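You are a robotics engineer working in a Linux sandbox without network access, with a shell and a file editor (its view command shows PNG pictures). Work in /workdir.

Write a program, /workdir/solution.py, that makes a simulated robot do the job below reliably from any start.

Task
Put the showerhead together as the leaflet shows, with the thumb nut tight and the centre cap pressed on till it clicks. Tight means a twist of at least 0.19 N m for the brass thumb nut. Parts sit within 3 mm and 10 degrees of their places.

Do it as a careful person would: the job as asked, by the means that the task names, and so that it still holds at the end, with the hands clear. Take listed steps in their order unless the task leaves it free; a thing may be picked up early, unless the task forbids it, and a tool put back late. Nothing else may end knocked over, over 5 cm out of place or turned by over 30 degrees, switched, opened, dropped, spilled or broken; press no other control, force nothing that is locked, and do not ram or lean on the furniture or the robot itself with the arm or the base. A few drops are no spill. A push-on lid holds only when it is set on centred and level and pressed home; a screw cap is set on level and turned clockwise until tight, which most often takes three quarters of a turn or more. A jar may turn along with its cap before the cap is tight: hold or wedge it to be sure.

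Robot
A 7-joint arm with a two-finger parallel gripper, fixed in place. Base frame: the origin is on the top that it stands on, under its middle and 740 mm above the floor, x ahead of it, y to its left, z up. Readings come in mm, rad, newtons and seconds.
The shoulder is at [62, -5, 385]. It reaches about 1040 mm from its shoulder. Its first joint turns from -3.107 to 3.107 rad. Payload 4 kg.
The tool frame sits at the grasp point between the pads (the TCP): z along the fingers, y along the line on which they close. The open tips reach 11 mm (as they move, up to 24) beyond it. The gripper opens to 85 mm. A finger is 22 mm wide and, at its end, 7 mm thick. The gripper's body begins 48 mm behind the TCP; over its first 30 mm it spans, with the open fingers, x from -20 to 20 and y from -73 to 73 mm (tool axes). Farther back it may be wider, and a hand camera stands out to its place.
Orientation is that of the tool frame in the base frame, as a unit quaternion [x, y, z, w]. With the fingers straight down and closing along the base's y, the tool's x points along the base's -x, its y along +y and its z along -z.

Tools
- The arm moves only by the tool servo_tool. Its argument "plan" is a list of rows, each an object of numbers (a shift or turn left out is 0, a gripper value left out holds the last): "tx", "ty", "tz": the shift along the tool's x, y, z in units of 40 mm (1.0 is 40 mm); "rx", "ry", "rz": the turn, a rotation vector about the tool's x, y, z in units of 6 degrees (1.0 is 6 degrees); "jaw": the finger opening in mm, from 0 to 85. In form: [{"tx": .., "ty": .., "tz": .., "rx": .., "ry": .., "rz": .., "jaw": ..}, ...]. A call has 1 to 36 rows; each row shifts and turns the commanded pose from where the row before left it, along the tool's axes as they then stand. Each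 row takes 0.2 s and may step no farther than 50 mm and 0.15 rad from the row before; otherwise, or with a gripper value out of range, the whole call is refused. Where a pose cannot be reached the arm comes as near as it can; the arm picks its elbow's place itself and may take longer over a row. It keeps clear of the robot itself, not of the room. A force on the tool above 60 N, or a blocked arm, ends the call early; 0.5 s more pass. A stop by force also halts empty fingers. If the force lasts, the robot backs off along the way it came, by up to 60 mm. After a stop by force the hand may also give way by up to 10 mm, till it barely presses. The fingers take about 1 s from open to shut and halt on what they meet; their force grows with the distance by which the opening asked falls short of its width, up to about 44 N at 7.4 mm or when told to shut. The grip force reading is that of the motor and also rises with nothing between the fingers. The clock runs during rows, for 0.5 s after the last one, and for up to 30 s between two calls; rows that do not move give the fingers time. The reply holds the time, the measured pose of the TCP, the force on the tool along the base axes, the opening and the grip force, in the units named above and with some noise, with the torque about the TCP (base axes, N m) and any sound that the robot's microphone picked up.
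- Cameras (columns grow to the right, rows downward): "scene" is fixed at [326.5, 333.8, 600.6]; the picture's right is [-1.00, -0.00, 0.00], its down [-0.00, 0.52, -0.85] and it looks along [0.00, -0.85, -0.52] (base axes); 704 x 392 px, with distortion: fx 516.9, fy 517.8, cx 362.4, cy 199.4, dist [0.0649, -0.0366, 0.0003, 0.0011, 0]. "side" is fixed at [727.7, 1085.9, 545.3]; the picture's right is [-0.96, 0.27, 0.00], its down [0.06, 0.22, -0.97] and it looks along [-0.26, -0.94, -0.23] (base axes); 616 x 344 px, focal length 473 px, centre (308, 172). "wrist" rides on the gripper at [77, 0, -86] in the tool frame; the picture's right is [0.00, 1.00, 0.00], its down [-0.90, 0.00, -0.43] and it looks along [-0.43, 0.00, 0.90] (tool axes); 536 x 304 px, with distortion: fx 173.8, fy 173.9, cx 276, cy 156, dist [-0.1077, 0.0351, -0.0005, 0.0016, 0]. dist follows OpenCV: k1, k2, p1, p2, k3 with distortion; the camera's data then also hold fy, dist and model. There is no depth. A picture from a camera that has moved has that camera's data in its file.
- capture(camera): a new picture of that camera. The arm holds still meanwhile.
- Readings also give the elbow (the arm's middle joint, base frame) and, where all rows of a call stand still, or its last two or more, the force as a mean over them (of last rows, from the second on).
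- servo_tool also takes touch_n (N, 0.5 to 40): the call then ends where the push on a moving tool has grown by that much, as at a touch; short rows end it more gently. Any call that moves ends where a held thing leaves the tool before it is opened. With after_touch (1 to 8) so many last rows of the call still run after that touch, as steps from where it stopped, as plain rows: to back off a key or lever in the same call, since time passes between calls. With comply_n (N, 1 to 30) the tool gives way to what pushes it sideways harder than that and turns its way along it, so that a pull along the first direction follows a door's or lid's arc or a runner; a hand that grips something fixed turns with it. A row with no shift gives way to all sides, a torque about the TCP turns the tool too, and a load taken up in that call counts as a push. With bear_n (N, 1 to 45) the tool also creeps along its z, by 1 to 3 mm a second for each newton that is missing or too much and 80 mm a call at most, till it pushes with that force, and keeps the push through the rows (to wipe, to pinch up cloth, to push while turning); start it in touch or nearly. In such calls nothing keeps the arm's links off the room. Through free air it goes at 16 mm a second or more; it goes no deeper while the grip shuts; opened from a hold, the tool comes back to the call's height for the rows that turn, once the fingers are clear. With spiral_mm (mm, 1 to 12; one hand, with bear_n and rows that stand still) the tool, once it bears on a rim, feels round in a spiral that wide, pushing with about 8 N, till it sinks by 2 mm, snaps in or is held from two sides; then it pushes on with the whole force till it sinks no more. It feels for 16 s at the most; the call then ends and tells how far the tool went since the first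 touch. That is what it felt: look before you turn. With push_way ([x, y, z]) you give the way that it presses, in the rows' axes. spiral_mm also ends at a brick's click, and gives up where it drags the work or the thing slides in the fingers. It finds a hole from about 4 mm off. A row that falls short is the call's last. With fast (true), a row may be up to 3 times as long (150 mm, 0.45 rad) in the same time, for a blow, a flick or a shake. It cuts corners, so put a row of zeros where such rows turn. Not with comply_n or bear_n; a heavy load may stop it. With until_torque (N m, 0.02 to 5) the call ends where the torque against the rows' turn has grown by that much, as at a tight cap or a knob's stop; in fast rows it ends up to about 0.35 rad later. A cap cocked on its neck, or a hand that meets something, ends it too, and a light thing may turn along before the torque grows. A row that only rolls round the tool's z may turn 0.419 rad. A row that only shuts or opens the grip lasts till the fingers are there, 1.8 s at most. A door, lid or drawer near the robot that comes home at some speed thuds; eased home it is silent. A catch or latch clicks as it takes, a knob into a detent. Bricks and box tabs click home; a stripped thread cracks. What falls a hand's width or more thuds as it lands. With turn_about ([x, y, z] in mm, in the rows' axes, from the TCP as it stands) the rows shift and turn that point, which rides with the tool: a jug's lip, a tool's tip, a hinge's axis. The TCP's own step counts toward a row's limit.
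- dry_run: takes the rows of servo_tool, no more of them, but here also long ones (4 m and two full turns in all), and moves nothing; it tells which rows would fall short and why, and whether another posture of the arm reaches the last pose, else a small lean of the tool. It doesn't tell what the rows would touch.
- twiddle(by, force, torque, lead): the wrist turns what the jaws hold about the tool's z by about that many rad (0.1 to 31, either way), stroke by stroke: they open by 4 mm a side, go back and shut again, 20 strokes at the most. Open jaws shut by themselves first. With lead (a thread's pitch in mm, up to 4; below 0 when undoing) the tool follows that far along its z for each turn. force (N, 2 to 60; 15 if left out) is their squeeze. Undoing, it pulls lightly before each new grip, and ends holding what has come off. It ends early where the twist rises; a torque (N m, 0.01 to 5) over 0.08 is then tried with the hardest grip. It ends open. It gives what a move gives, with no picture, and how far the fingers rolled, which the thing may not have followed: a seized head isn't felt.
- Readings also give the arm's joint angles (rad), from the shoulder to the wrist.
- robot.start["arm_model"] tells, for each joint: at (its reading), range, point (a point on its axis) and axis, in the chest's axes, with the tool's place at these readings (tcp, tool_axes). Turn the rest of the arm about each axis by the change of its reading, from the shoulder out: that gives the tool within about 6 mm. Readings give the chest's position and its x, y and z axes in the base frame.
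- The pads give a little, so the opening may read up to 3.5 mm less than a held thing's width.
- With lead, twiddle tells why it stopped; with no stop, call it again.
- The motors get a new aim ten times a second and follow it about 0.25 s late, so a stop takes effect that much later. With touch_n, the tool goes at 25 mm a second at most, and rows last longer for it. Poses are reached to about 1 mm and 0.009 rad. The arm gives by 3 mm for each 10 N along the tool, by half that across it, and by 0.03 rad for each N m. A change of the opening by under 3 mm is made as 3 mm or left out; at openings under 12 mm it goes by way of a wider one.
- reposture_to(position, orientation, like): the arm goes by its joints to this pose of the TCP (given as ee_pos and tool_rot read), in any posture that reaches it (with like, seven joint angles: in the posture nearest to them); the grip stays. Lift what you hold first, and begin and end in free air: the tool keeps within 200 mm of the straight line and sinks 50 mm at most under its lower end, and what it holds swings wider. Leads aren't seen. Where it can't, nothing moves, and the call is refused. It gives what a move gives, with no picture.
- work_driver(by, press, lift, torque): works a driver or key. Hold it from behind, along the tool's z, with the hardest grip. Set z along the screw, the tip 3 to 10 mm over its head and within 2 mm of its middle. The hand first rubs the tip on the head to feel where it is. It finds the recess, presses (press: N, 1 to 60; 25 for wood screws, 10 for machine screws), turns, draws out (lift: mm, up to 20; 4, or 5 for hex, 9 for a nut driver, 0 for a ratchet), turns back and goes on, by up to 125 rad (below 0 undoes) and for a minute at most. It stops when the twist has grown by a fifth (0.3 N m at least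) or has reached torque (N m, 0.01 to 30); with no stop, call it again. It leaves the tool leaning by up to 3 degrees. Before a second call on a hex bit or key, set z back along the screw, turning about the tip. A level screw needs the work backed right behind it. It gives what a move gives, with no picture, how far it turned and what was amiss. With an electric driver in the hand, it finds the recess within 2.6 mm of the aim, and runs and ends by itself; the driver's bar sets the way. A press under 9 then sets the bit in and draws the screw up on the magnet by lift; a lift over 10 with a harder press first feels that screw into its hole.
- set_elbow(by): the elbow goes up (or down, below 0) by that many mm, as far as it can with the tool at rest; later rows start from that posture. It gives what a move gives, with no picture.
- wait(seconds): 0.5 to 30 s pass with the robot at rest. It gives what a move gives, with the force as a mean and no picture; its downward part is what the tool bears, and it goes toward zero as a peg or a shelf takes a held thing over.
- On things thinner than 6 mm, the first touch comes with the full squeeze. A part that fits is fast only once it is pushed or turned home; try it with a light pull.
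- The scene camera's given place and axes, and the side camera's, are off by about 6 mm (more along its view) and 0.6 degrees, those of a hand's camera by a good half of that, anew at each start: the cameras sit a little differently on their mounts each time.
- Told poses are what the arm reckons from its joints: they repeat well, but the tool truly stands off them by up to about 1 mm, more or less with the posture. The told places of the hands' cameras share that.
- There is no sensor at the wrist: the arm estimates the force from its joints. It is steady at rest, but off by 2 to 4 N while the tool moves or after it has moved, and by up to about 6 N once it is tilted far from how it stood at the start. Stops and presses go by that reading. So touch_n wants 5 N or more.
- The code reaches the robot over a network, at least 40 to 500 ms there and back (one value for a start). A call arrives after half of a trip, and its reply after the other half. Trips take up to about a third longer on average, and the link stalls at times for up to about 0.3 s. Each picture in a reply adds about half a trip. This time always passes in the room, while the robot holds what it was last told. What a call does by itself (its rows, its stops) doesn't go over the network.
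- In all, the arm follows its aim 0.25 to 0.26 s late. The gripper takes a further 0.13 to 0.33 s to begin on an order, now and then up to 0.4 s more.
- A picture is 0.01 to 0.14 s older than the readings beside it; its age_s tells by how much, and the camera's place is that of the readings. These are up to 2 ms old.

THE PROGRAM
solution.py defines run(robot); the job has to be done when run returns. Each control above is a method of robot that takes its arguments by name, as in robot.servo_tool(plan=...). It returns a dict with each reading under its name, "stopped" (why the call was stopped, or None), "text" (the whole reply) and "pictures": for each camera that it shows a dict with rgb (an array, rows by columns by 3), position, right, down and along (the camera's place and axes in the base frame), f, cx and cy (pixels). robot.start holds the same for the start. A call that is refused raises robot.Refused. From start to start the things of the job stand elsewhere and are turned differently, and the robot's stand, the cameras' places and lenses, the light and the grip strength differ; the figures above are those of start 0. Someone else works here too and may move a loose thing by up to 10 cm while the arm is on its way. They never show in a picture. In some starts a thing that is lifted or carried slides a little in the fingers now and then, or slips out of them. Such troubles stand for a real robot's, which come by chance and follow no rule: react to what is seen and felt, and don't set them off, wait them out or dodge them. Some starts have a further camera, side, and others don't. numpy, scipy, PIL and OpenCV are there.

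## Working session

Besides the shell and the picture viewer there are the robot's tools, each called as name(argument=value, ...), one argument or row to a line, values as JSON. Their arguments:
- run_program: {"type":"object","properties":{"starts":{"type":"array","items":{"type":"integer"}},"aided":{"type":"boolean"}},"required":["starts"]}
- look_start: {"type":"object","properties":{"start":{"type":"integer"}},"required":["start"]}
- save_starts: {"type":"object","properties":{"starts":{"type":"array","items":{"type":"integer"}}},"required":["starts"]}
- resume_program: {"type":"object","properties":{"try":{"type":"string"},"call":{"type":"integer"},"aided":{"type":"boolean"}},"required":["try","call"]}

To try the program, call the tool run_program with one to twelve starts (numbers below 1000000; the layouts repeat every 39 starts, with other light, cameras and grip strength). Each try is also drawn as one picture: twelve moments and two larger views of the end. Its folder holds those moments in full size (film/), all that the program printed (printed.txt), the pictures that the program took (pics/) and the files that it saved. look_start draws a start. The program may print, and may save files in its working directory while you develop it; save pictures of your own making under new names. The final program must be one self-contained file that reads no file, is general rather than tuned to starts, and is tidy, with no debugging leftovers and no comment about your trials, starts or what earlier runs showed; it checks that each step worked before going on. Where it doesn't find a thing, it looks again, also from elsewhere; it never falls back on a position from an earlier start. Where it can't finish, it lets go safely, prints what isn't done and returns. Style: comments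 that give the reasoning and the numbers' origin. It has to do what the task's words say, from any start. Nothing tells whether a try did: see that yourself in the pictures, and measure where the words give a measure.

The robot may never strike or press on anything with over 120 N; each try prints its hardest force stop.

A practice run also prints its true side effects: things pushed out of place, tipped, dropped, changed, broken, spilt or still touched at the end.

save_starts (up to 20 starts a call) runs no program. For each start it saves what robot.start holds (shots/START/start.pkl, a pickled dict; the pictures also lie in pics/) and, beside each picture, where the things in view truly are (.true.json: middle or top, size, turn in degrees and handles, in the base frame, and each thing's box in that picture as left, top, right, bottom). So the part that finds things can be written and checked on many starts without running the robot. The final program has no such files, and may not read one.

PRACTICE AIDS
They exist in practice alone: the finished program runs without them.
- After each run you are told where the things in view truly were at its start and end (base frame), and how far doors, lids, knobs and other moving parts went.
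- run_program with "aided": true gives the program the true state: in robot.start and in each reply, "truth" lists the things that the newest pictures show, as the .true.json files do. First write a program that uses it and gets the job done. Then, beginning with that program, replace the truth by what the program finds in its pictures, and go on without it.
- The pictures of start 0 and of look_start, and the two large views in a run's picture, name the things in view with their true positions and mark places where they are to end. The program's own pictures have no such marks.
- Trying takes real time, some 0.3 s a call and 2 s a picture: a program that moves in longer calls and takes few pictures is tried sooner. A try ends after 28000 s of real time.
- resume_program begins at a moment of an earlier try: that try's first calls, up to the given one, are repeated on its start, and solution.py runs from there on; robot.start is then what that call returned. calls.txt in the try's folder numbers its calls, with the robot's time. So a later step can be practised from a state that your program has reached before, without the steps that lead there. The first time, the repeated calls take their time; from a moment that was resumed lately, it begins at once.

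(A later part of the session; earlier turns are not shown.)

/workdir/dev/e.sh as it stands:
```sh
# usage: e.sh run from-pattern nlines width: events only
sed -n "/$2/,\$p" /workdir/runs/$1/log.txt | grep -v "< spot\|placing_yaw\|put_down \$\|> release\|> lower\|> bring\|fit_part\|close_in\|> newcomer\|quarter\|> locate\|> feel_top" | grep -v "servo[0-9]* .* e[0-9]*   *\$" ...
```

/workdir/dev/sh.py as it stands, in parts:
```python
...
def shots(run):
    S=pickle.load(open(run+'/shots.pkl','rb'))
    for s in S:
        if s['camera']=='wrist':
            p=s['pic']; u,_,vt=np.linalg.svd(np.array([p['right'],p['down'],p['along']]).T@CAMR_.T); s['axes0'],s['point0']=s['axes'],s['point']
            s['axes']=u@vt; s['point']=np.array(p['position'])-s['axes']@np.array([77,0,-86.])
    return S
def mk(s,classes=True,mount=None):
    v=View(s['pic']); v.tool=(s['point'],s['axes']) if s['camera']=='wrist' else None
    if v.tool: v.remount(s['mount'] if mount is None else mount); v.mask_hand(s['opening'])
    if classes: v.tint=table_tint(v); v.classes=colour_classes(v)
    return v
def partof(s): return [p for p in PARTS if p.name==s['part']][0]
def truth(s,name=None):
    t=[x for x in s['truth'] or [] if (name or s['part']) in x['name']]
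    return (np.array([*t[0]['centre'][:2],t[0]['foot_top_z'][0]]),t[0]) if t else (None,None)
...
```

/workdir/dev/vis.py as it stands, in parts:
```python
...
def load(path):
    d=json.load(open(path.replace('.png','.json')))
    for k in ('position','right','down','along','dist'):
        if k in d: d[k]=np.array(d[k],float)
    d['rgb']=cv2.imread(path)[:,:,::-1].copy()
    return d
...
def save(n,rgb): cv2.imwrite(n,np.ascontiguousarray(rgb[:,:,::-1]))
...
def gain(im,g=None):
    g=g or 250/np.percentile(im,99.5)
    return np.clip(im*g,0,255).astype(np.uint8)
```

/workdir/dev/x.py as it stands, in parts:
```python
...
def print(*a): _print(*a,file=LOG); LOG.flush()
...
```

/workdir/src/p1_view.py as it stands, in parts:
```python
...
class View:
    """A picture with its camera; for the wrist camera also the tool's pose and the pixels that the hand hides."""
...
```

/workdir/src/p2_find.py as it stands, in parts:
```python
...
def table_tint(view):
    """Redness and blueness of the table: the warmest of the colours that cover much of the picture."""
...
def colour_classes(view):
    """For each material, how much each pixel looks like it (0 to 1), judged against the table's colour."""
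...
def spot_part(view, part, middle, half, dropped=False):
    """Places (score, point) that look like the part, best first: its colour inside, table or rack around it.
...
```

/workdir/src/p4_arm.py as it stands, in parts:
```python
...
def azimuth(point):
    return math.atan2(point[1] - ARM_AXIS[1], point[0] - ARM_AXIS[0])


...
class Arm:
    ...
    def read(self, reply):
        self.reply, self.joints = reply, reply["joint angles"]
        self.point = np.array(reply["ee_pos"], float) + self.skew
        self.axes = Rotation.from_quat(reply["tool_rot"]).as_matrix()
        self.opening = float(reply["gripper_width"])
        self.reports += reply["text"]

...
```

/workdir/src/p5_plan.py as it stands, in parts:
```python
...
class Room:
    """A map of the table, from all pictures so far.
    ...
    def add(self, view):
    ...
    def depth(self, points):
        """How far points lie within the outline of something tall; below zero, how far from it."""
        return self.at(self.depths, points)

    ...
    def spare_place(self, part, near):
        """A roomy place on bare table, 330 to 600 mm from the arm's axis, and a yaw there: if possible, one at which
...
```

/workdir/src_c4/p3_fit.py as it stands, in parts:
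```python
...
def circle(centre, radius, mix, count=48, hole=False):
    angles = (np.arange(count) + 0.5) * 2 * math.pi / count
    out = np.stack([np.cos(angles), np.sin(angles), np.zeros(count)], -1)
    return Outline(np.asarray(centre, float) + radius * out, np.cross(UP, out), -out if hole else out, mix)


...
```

```bash
cd /workdir; sh dev/e.sh 033_start0 "> fit seal" 110 190
```

```text
> fit seal 
 #64 shot15 wrist 
 > fetch seal 
 #66 shot16 wrist 
 #68 shot17 wrist 
 < locate [[330.91 -505.99 19.99],[0. 0. 1.],[view,view]]
 < choose_grip P([330.91 -505.99 40.75],-105,0)
 #71 shot18 wrist 
 > grip seal [330.91 -505.99 15.99] P([330.91 -505.99 40.75],-105,0) 0.00 
 #73 t114 servo7 [330.19 -505.65 40.44] w 23.9 g 0.0 T8 
 #75 t117 servo3 [330.29 -505.95 56.04] w 38.4 g 0.1 T25 foot 31.5
 DROP seal [-6.56 -7.04 0. ]
 #81 t131 servo20 [211.59 -424.05 60.54] w 47.6 g 0.3 T10 ["row 20: touch] 
 < feel_top -3.82
 > clear_body seal view 
 #86 shot19 wrist truth [215. -410. 24.] yaw -126.0 tilt 28
 < newcomer [[214.35 -416.04 25. ],-0.44,0.10]
 < choose_grip P([214.09 -416.79 62.29],-150,0)
 > grip seal [214.09 -416.79 42. ] P([214.09 -416.79 62.29],-150,0) {'clear': np.float64(67.70528873048721)}
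 #90 t145 servo14 [214.19 -417.65 62.45] w 71.3 g 0.0 T8 
 #91 t147 servo3 [216.79 -420.95 65.75] w 16.8 g 43.7 ['row 2: the held thing left the tool; c=m'] 
 #92 t148 servo3 [216.79 -420.95 65.75] w 16.8 g 43.6 T25 ["row 3: touch] foot 42.0
 ! grip Miss('the seal sits askew in the fingers')
 #93 t150 servo3 [216.79 -421.05 68.95] w 16.4 g 43.4 ['stops so far: 1, the hardest at 71 N', 'row 3: the force on the tool passed its limit at 71 N (the readings are from after the stop); 
 ! put_down Miss('the arm was stopped (row 3: the force on the tool passed its limit at 71 N (the readings are from after the stop); the commanded pose is now the measured one)')
 ! clear_body Miss('the arm was stopped (row 3: the force on the tool passed its limit at 71 N (the readings are from after the stop); the commanded pose is now the measured one)')
 #94 t151 servo3 [217.39 -421.35 75.55] w 15.3 g 43.9 ['stops so far: 2, the hardest at 71 N', 'row 3: the force on the tool passed its limit at 70 N (the readings are from after the stop); 
 ! put_down Miss('the arm was stopped (row 3: the force on the tool passed its limit at 70 N (the readings are from after the stop); the commanded pose is now the measured one)')
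 #95 t152 servo3 [217.59 -421.65 76.95] w 15.3 g 44.1 ['stops so far: 3, the hardest at 71 N', 'row 3: the force on the tool passed its limit at 71 N (the readings are from after the stop); 
 ! put_down Miss('the arm was stopped (row 3: the force on the tool passed its limit at 71 N (the readings are from after the stop); the commanded pose is now the measured one)')
 #96 t153 servo3 [217.29 -421.55 77.45] w 15.3 g 43.5 ['stops so far: 4, the hardest at 71 N', 'row 3: the force on the tool passed its limit at 62 N (the readings are from after the stop); 
 ! put_down Miss('the arm was stopped (row 3: the force on the tool passed its limit at 62 N (the readings are from after the stop); the commanded pose is now the measured one)')
 #97 t154 servo3 [217.19 -421.55 79.25] w 15.3 g 43.6 ['stops so far: 5, the hardest at 71 N', 'row 3: the force on the tool passed its limit at 67 N (the readings are from after the stop); 
 ! put_down Miss('the arm was stopped (row 3: the force on the tool passed its limit at 67 N (the readings are from after the stop); the commanded pose is now the measured one)')
 #98 t155 servo3 [217.39 -421.45 83.95] w 15.3 g 43.4 ['stops so far: 6, the hardest at 71 N', 'row 3: the force on the tool passed its limit at 69 N (the readings are from after the stop); 
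 ! put_down Miss('the arm was stopped (row 3: the force on the tool passed its limit at 69 N (the readings are from after the stop); the commanded pose is now the measured one)')
 #99 t156 servo3 [217.09 -419.95 96.85] w 7.6 g 43.8 ['stops so far: 7, the hardest at 71 N', 'row 3: the force on the tool passed its limit at 60 N (the readings are from after the stop); c
 ! put_down Miss('the arm was stopped (row 3: the force on the tool passed its limit at 60 N (the readings are from after the stop); the commanded pose is now the measured one)')
 #100 t157 servo2 [217.09 -420.05 96.95] w 7.6 g 43.3 ['stops so far: 8, the hardest at 71 N', 'row 2: the force on the tool passed its limit at 70 N (the readings are from after the stop); 
 ! put_down Miss('the arm was stopped (row 2: the force on the tool passed its limit at 70 N (the readings are from after the stop); the commanded pose is now the measured one)')
 #101 t158 servo2 [217.09 -420.05 97.05] w 7.6 g 43.4 ['stops so far: 9, the hardest at 77 N', 'row 2: the force on the tool passed its limit at 77 N (the readings are from after the stop); 
 ! put_down Miss('the arm was stopped (row 2: the force on the tool passed its limit at 77 N (the readings are from after the stop); the commanded pose is now the measured one)')
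 #102 t159 servo2 [216.89 -420.05 97.15] w 7.6 g 43.7 ['stops so far: 10, the hardest at 77 N', 'row 2: the force on the tool passed its limit at 75 N (the readings are from after the stop);
 ! put_down Miss('the arm was stopped (row 2: the force on the tool passed its limit at 75 N (the readings are from after the stop); the commanded pose is now the measured one)')
 #103 t160 servo2 [216.89 -420.05 97.25] w 7.6 g 43.4 ['stops so far: 11, the hardest at 77 N', 'row 2: the force on the tool passed its limit at 76 N (the readings are from after the stop);
 ! put_down Miss('the arm was stopped (row 2: the force on the tool passed its limit at 76 N (the readings are from after the stop); the commanded pose is now the measured one)')
 #104 t161 servo2 [216.99 -419.95 97.45] w 7.6 g 43.6 ['stops so far: 12, the hardest at 77 N', 'row 2: the force on the tool passed its limit at 74 N (the readings are from after the stop);
 ! put_down Miss('the arm was stopped (row 2: the force on the tool passed its limit at 74 N (the readings are from after the stop); the commanded pose is now the measured one)')
 #105 t162 servo2 [216.89 -419.95 97.55] w 7.6 g 43.9 ['stops so far: 13, the hardest at 77 N', 'row 2: the force on the tool passed its limit at 76 N (the readings are from after the stop);
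 ! put_down Miss('the arm was stopped (row 2: the force on the tool passed its limit at 76 N (the readings are from after the stop); the commanded pose is now the measured one)')
 #106 t164 servo2 [216.89 -419.95 97.65] w 7.6 g 43.7 ['stops so far: 14, the hardest at 77 N', 'row 2: the force on the tool passed its limit at 74 N (the readings are from after the stop);
 ! put_down Miss('the arm was stopped (row 2: the force on the tool passed its limit at 74 N (the readings are from after the stop); the commanded pose is now the measured one)')
! fit Trouble('the seal could not be fitted')
 #107 t165 servo2 [216.79 -420.15 97.75] w 7.6 g 44.2 ['stops so far: 15, the hardest at 77 N', 'row 2: the force on the tool passed its limit at 75 N (the readings are from after the stop);
! put_down Miss('the arm was stopped (row 2: the force on the tool passed its limit at 75 N (the readings are from after the stop); the commanded pose is now the measured one)')
#108 t166 servo2 [216.79 -420.15 97.95] w 7.6 g 43.7 ['stops so far: 16, the hardest at 77 N', 'row 2: the force on the tool passed its limit at 77 N (the readings are from after the stop); 
#109 t167 servo2 [216.69 -420.15 98.15] w 7.6 g 43.3 ['stops so far: 17, the hardest at 77 N', 'row 2: the force on the tool passed its limit at 75 N (the readings are from after the stop); 
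#110 t168 servo2 [216.59 -420.15 98.25] w 7.6 g 43.6 ['stops so far: 18, the hardest at 77 N', 'row 2: the force on the tool passed its limit at 76 N (the readings are from after the stop); 
#111 t169 servo2 [216.59 -420.25 98.35] w 7.6 g 43.7 ['stops so far: 19, the hardest at 77 N', 'row 2: the force on the tool passed its limit at 75 N (the readings are from after the stop); 
#112 t170 servo2 [216.49 -420.25 98.55] w 7.6 g 44.0 ['stops so far: 20, the hardest at 77 N', 'row 2: the force on the tool passed its limit at 76 N (the readings are from after the stop); 
END [211.84 -423.56 0. ] 3.3185119525408746 [0.82 -2.53 1.83 -0. 0.01 -0. ] [-0.21 1.15 -0.25]
```

```bash
cd /workdir; sh dev/e.sh 033_start4 "> fit spray" 90 170
```

```text
> fit spray chamber 
 #226 shot39 wrist truth [388. -352. 0.] yaw 114.0 tilt 0
 > fetch spray chamber 
 #228 shot40 wrist truth [388. -352. 0.] yaw 114.0 tilt 0
 #230 shot41 wrist truth [388. -352. 0.] yaw 114.0 tilt 0
 < locate [[388.04 -350.7 10.5 ],[0. 0. 1.],[view,view]]
 < choose_grip P([388.04 -350.7 23.38],-50,0)
 #233 shot42 wrist truth [388. -352. 0.] yaw 114.0 tilt 0
 > grip spray chamber [388.04 -350.7 -0. ] P([388.04 -350.7 23.38],-50,0) 0.00 
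 #235 t444 servo6 [387.53 -351.24 23.43] w 70.8 g 0.1 T8 
 #237 t447 servo3 [387.63 -350.84 38.33] w 57.5 g 35.5 T25 foot 14.6
 DROP spray chamber [-28.58 -24.45 0. ]
 #243 t460 servo14 [318.83 -458.84 83.03] w 30.4 g 0.2 T10 ["row 14: touch] 
 < feel_top -4.52
 > clear_body spray chamber view 
 #248 shot43 wrist truth [397. -331. 0.] yaw -143.0 tilt 180
 < newcomer [[395.97 -330.92 25. ],0.64,0.04]
 < choose_grip P([396.9 -329.33 20.39],-100,0)
 > grip spray chamber [396.9 -329.33 0. ] P([396.9 -329.33 20.39],-100,0) {'clear': np.float64(109.61497336085927)}
 #252 t476 servo22 [396.93 -328.95 20.33] w 71.3 g 0.0 T8 
 #254 t479 servo3 [396.93 -329.05 35.33] w 58.0 g 35.4 T25 foot 15.1
 > set_down [-40. -370. 0.] -0.35 140.00 
 #257 t493 servo36 [-40.87 -370.15 20.23] w 58.0 g 35.2 T6 ["row 33: touch] foot 0.0
 #264 shot44 wrist 
 > fetch spray chamber 
 #266 shot45 wrist 
 #268 shot46 wrist 
 < locate [[-39.38 -370.34 10.5 ],[-0. -0. -1.],[view,view]]
 > set_right spray chamber [-39.38 -370.34 10.5 ] [-0. -0. -1.] [view,view] 
 < choose_grip P([-32.1 -369.06 22.85],-170,-38)
 > grip spray chamber [-39.38 -370.34 0. ] P([-32.1 -369.06 22.85],-170,-38) {'clear': 29.0}
 #272 t518 servo6 [-32.46 -369.04 22.42] w 71.3 g 0.1 T8 
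 ! grip Miss('the spray chamber is not between the fingers')
 ! set_right Miss('the spray chamber is not between the fingers')
 ! fetch Miss('the spray chamber is not between the fingers')
 > clear_body spray chamber view 
 #280 shot47 wrist truth [-56. -436. 0.] yaw -62.0 tilt 180
 > fetch spray chamber 
 #282 shot48 wrist truth [-56. -436. 0.] yaw -62.0 tilt 180
 #284 shot49 wrist truth [-56. -436. 0.] yaw -62.0 tilt 180
 #287 shot50 wrist truth [-56. -436. 0.] yaw -62.0 tilt 180
 #289 shot51 wrist truth [-56. -436. 0.] yaw -62.0 tilt 180
 #292 shot52 wrist truth [-56. -436. 0.] yaw -62.0 tilt 180
 #295 shot53 wrist truth [-56. -436. 0.] yaw -62.0 tilt 180
 #296 shot54 scene truth [-56. -436. 0.] yaw -62.0 tilt 180
 #297 shot55 side truth [-56. -436. 0.] yaw -62.0 tilt 180
 #300 shot56 wrist truth [-56. -436. 0.] yaw -62.0 tilt 180
 #303 shot57 wrist truth [-56. -436. 0.] yaw -62.0 tilt 180
 #306 shot58 wrist truth [-56. -436. 0.] yaw -62.0 tilt 180
 #307 t579 servo7 [357.36 -674.82 308.84] w 85.3 g 0.1 ['out of reach, approached as far as the arm can: row 7 (row 7: joint 4 at its end (1 is at the shoulder); short by
 #309 t581 servo1 [366.36 -674.82 308.34] w 85.3 g 0.0 ['out of reach, approached as far as the arm can: row 1 (row 1: joint 4 at its end (1 is at the shoulder); short by
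 #311 t583 servo1 [370.16 -673.92 307.74] w 85.3 g 0.1 ['out of reach, approached as far as the arm can: row 1 (row 1: joint 4 at its end (1 is at the shoulder); short by
 #314 t589 servo8 [413.56 -684.12 307.74] w 85.3 g 0.2 ['out of reach, approached as far as the arm can: row 8 (row 8: joint 4 at its end (1 is at the shoulder); short by
 #316 t592 servo1 [419.46 -683.82 307.84] w 85.3 g 0.0 ['out of reach, approached as far as the arm can: row 1 (row 1: joint 4 at its end (1 is at the shoulder); short by
 #318 t594 servo1 [421.66 -683.82 308.34] w 85.3 g 0.1 ['out of reach, approached as far as the arm can: row 1 (row 1: joint 4 at its end (1 is at the shoulder); short by
 #321 t600 servo7 [368.96 -706.22 307.24] w 85.3 g 0.0 ['out of reach, approached as far as the arm can: row 7 (row 7: joint 4 at its end (1 is at the shoulder); short by
 #323 t602 servo1 [374.96 -706.02 307.64] w 85.3 g 0.1 ['out of reach, approached as far as the arm can: row 1 (row 1: joint 4 at its end (1 is at the shoulder); short by
 #325 t604 servo1 [376.96 -705.32 308.34] w 85.3 g 0.1 ['out of reach, approached as far as the arm can: row 1 (row 1: joint 4 at its end (1 is at the shoulder); short by
 #330 shot59 wrist truth [-56. -436. 0.] yaw -62.0 tilt 180
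 #333 shot60 wrist truth [-56. -436. 0.] yaw -62.0 tilt 180
 #335 shot61 wrist truth [-56. -436. 0.] yaw -62.0 tilt 180
 #336 shot62 scene truth [-56. -436. 0.] yaw -62.0 tilt 180
 #337 shot63 side truth [-56. -436. 0.] yaw -62.0 tilt 180
 #340 shot64 wrist truth [-56. -436. 0.] yaw -62.0 tilt 180
 #342 shot65 wrist truth [-56. -436. 0.] yaw -62.0 tilt 180
 < locate [[435.8 -736. 10.5],[-0. -0. -1.],[view,view]]
 > set_right spray chamber [435.8 -736. 10.5] [-0. -0. -1.] [view,view] 
 < choose_grip P([433.63 -734.18 22.98],-40,24)
 > grip spray chamber [435.8 -736. 0. ] P([433.63 -734.18 22.98],-40,24) {'clear': 60.0}
 #350 t643 servo13 [433.89 -734.89 26.11] w 71.5 g 1.5 T8 
 #353 t648 servo4 [433.89 -733.89 35.11] w 56.8 g 34.3 T25 foot 5.2
 ! fetch Miss('the spray chamber had fallen over')
 > set_down [-100. -310. 0.] -2.05 140.00 
 #355 t658 servo28 [-91.51 -319.59 138.41] w 56.8 g 34.3 ['out of reach, approached as far as the arm can: row 28 (row 28: joint 4 at its end (1 is at the shoulder); shor
 #357 t660 servo1 [-97.71 -317.29 139.71] w 56.8 g 34.4 ['out of reach, approached as far as the arm can: row 1 (row 1: joint 4 at its end (1 is at the shoulder); short b
 #359 t662 servo1 [-99.01 -315.09 139.61] w 56.8 g 34.2 ['out of reach, approached as far as the arm can: row 1 (row 1: joint 4 at its end (1 is at the shoulder); short b
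 #362 t676 servo33 [435.19 -733.39 31.31] w 56.4 g 33.7 T6 ["row 29: touch] foot 1.4
 > clear_body spray chamber view 
 #369 shot66 wrist truth [-56. -436. 0.] yaw -62.0 tilt 180
 > fetch spray chamber 
 #371 t694 repos0 [281.21 -390.89 359.42] w 85.3 g 0.0 
 #373 shot67 wrist truth [-56. -436. 0.] yaw -62.0 tilt 180
 #375 shot68 wrist truth [-56. -436. 0.] yaw -62.0 tilt 180
 < locate [[425.23 -723.19 10.5 ],None,[view,view]]
 > set_right spray chamber [425.23 -723.19 10.5 ] None [view,view] 
 < choose_grip P([425.48 -720.36 22.98],-95,24)
 > grip spray chamber [425.23 -723.19 0. ] P([425.48 -720.36 22.98],-95,24) {'clear': 60.0}
 #381 t710 servo13 [425.81 -721.08 26.09] w 71.5 g 1.1 T8 
 #384 t714 servo4 [425.61 -719.98 35.59] w 57.5 g 34.9 T25 foot 5.6
 ! fetch Miss('the spray chamber had fallen over')
```

View /workdir/runs/033_start4/film.png

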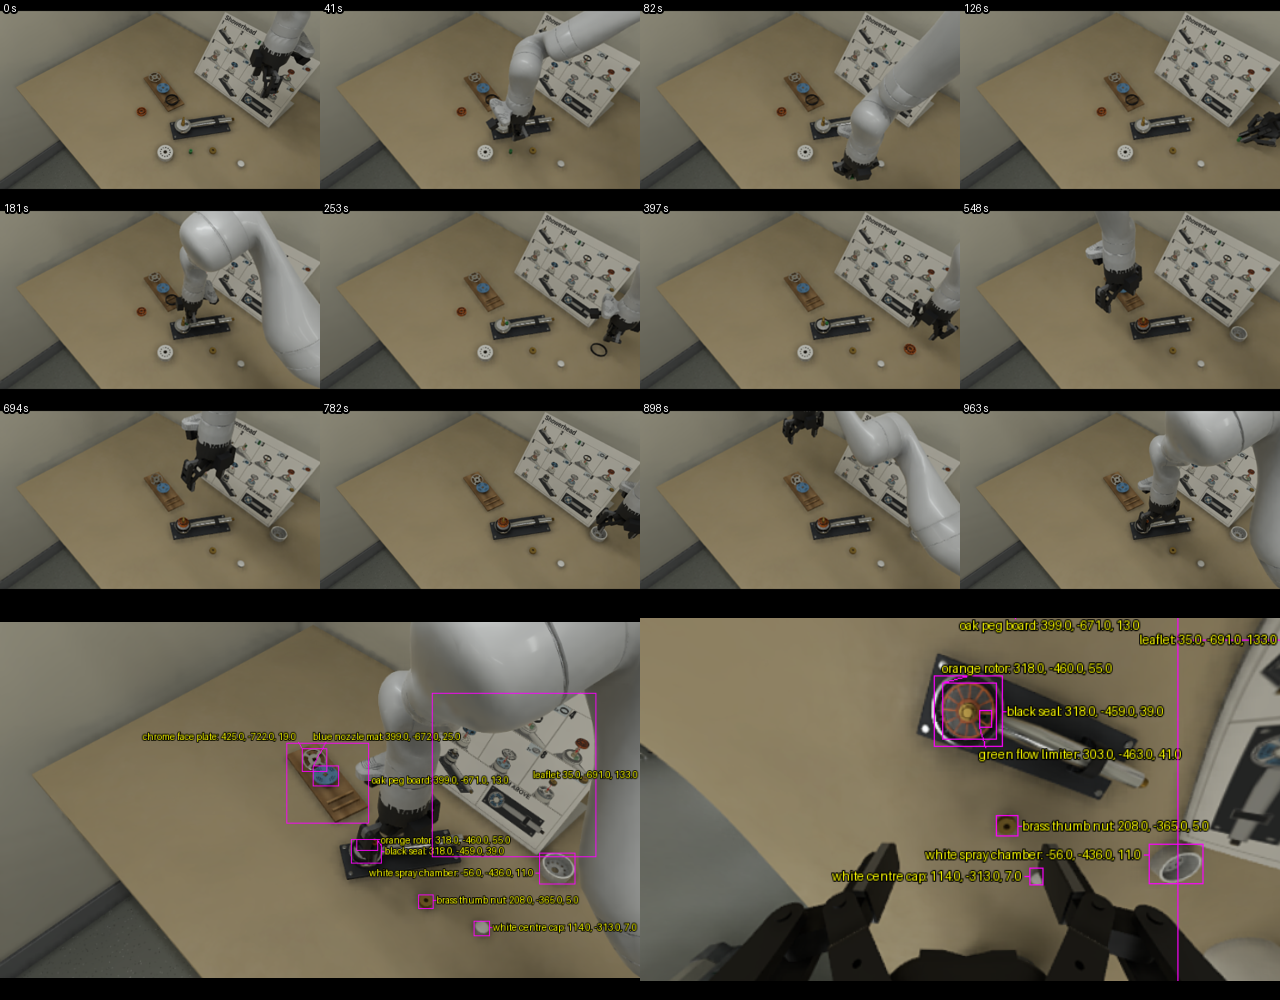

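```bash
cd /workdir; cat dev/lib.py; cat > dev/t40.py <<'EOF'
exec(open('/workdir/dev/sh.py').read())
run=sys.argv[1]; upto=int(sys.argv[2]); S=shots(run)
st=int(run.split('start')[-1].strip('/'))
room=Room()
start=pickle.load(open(f'/workdir/shots/{st}/start.pkl','rb'))
for n,p in start['pictures'].items():
    if n=='wrist': continue
    v=View(p); v.tint=table_tint(v); v.classes=colour_classes(v); room.add(v)
for s in S[:upto+1]:
    if s['camera']=='wrist' and ('look_at' in s['stack'] or True):
        v=mk(s); room.add(v)
p=partof(S[upto]); f,t=truth(S[upto])
print(p.name,f, 'depth',room.depth(f) if f is not None else None)
if f is not None: print(spot_part(v,p,f,100,True))
im=np.zeros(room.bare.shape+(3,),np.uint8); im[...,1]=room.bare*200; im[...,0]=(room.depths>0)*200; im[...,2]=room.ground*120
pl,yaw=room.spare_place(p,f if f is not None else S[upto]['point']); print('spare',pl,yaw,azimuth(pl))
c=((pl[:2]+room.HALF)/room.CELL).astype(int); cv2.circle(im,tuple(map(int,c)),3,(255,255,255),-1)
im=cv2.resize(im[::-1],None,fx=2,fy=2,interpolation=cv2.INTER_NEAREST)
im2=np.zeros((im.shape[0],536,3),np.uint8); im2[:304]=vis.gain(v.rgb)
vis.save('/workdir/dev/o.png',np.hstack([im,im2]))
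EOF
python3 dev/t40.py runs/033_start4 48; cp dev/o.png dev/o1.png;  sh dev/e.sh 033_start21 "> fit flow" 30 150
```

```text
import glob,sys,json,pickle,time
sys.path.insert(0,'/workdir/dev')
import vis
exec(''.join(open(f).read() for f in sorted(glob.glob('/workdir/src/p*.py'))))
np.set_printoptions(precision=2,suppress=True,linewidth=200)
CAMR_=np.array([[0,1,0],[-0.9024,0,-0.4311],[-0.4311,0,0.9024]]).T
def mkview(path,opening=85.,tint=None):
    p=vis.load(path)
    tool=None
    if 'wrist' in path:
        Rc=np.array([p['right'],p['down'],p['along']]).T; R=Rc@CAMR_.T; u,_,vt=np.linalg.svd(R); R=u@vt
        tool=(p['position']-R@np.array([77,0,-86.]),R)
    v=View(p); v.tool=tool
    if tool: v.mask_hand(opening)
    v.tint=table_tint(v) if tint is None else tint; v.classes=colour_classes(v)
    return v
spray chamber [ -56. -436.    0.] depth -47.9535
[(0.4936824440956116, array([ -34.5, -504.5,   14.7])), (0.47186511754989624, array([ -57. , -437. ,   14.7])), (0.3229760527610779, array([ -84. , -534.5,   14.7]))]
spare [-100. -310.    0.] -3.268994222664634 -2.0472637462686034
> fit flow limiter 
 #17 shot7 wrist truth [553. 26. 0.] yaw 73.0 tilt 0
 > fetch flow limiter 
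 #19 shot8 wrist truth [553. 26. 0.] yaw 73.0 tilt 0
 #21 shot9 wrist truth [553. 26. 0.] yaw 73.0 tilt 0
 < locate [[552.37 26.47 9.5 ],[0. 0. 1.],[view,view]]
 < choose_grip P([555.85 26.78 31.39],5,0)
 #24 shot10 wrist truth [553. 26. 0.] yaw 73.0 tilt 0
 > grip flow limiter [552.37 26.47 -0. ] P([555.85 26.78 31.39],5,0) 0.00 
 #26 t40 servo6 [556.31 26.72 31.22] w 25.2 g 0.0 T8 
 #28 t43 servo3 [555.51 26.52 46.42] w 12.9 g 41.0 T25 foot 15.2
 DROP flow limiter [3.95 9.04 0. ]
 #34 t56 servo17 [436.71 -116.88 63.72] w 0.0 g 30.3 T10 
 < feel_top -10.42
 > clear_body flow limiter view 
 #39 shot11 wrist truth [566. -190. -2.] yaw -20.0 tilt 90
 > fetch flow limiter 
 #41 shot12 wrist truth [566. -190. -2.] yaw -20.0 tilt 90
 #43 shot13 wrist truth [566. -190. -2.] yaw -20.0 tilt 90
 < locate [[565.57 -189.48 6.3 ],[0.37 0.93 0. ],[view,view]]
 > set_right flow limiter [565.57 -189.48 6.3 ] [0.37 0.93 0. ] [view,view] 
 < choose_grip P([565.57 -189.48 25.39],68,0)
 > grip flow limiter [565.57 -189.48 0. ] P([565.57 -189.48 25.39],68,0) {'clear': 60.0}
 #47 t74 servo12 [565.4 -189.77 24.91] w 25.5 g 0.2 T8 
 #49 t77 servo3 [565.3 -189.97 40.21] w 12.3 g 41.0 T25 foot 15.2
 ! fetch Miss('the flow limiter had fallen over')
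 > set_down [500. 50. 0.] 0.11 140.00 
 #52 t88 servo35 [500.1 50.43 25.01] w 12.3 g 40.7 T6 ["row 31: touch] foot -0.0
 > clear_body flow limiter view 
 #59 shot14 wrist truth [500. 50. -2.] yaw -84.0 tilt 90
```

View /workdir/dev/o1.png

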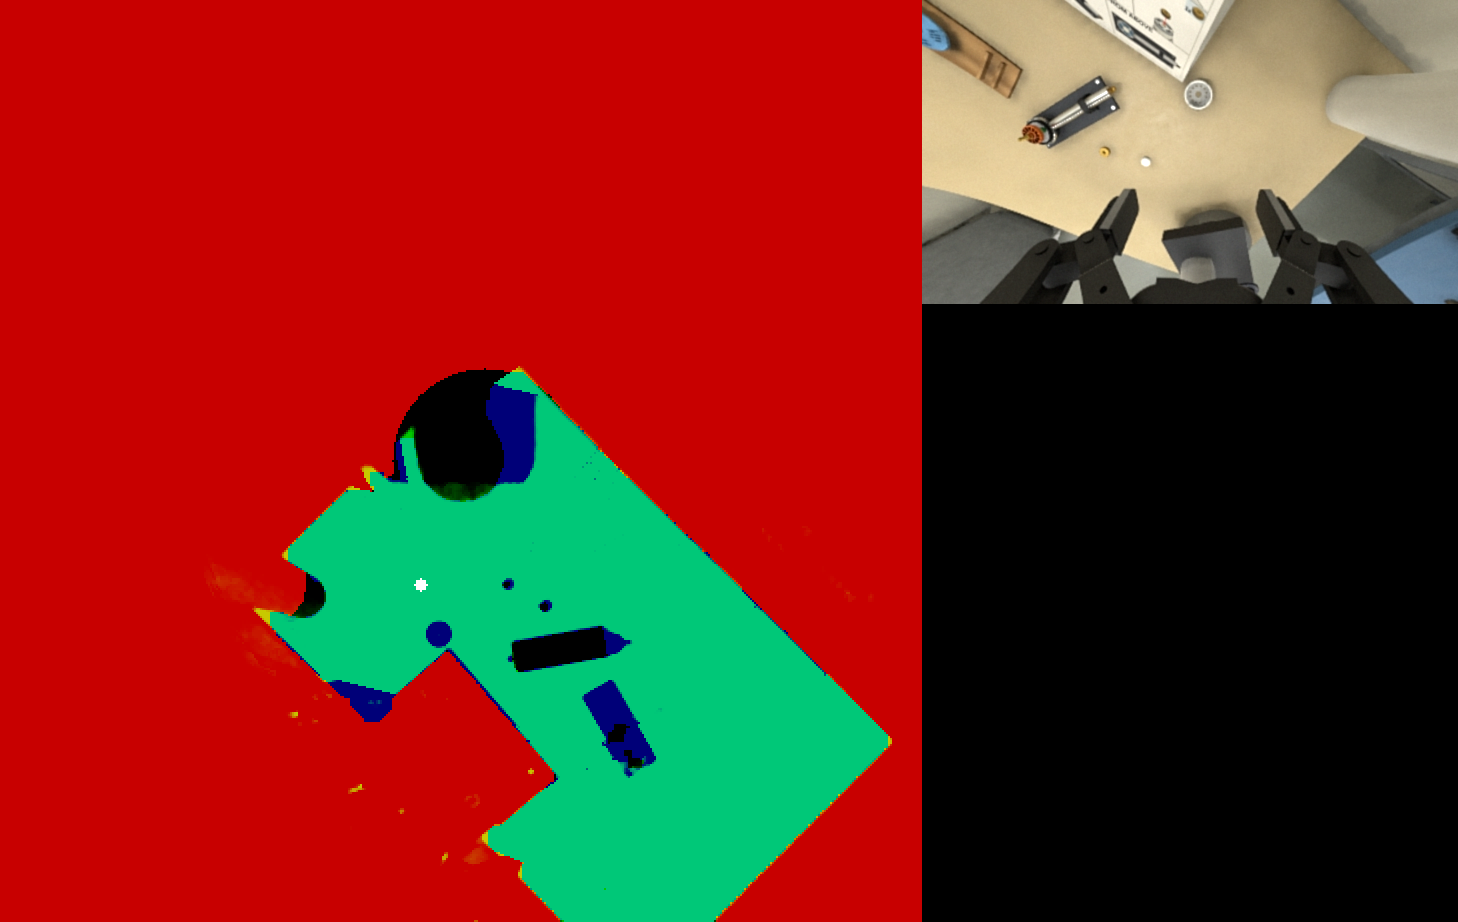

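```bash
cd /workdir; python3 dev/t40.py runs/033_start21 13
```

```text
flow limiter [ 566. -190.   -2.] depth -149.92249
[(0.9709686040878296, array([ 565. , -191. ,   13.3]))]
spare [500.  50.   0.] 0.1131509815904845 0.1131509815904845
```

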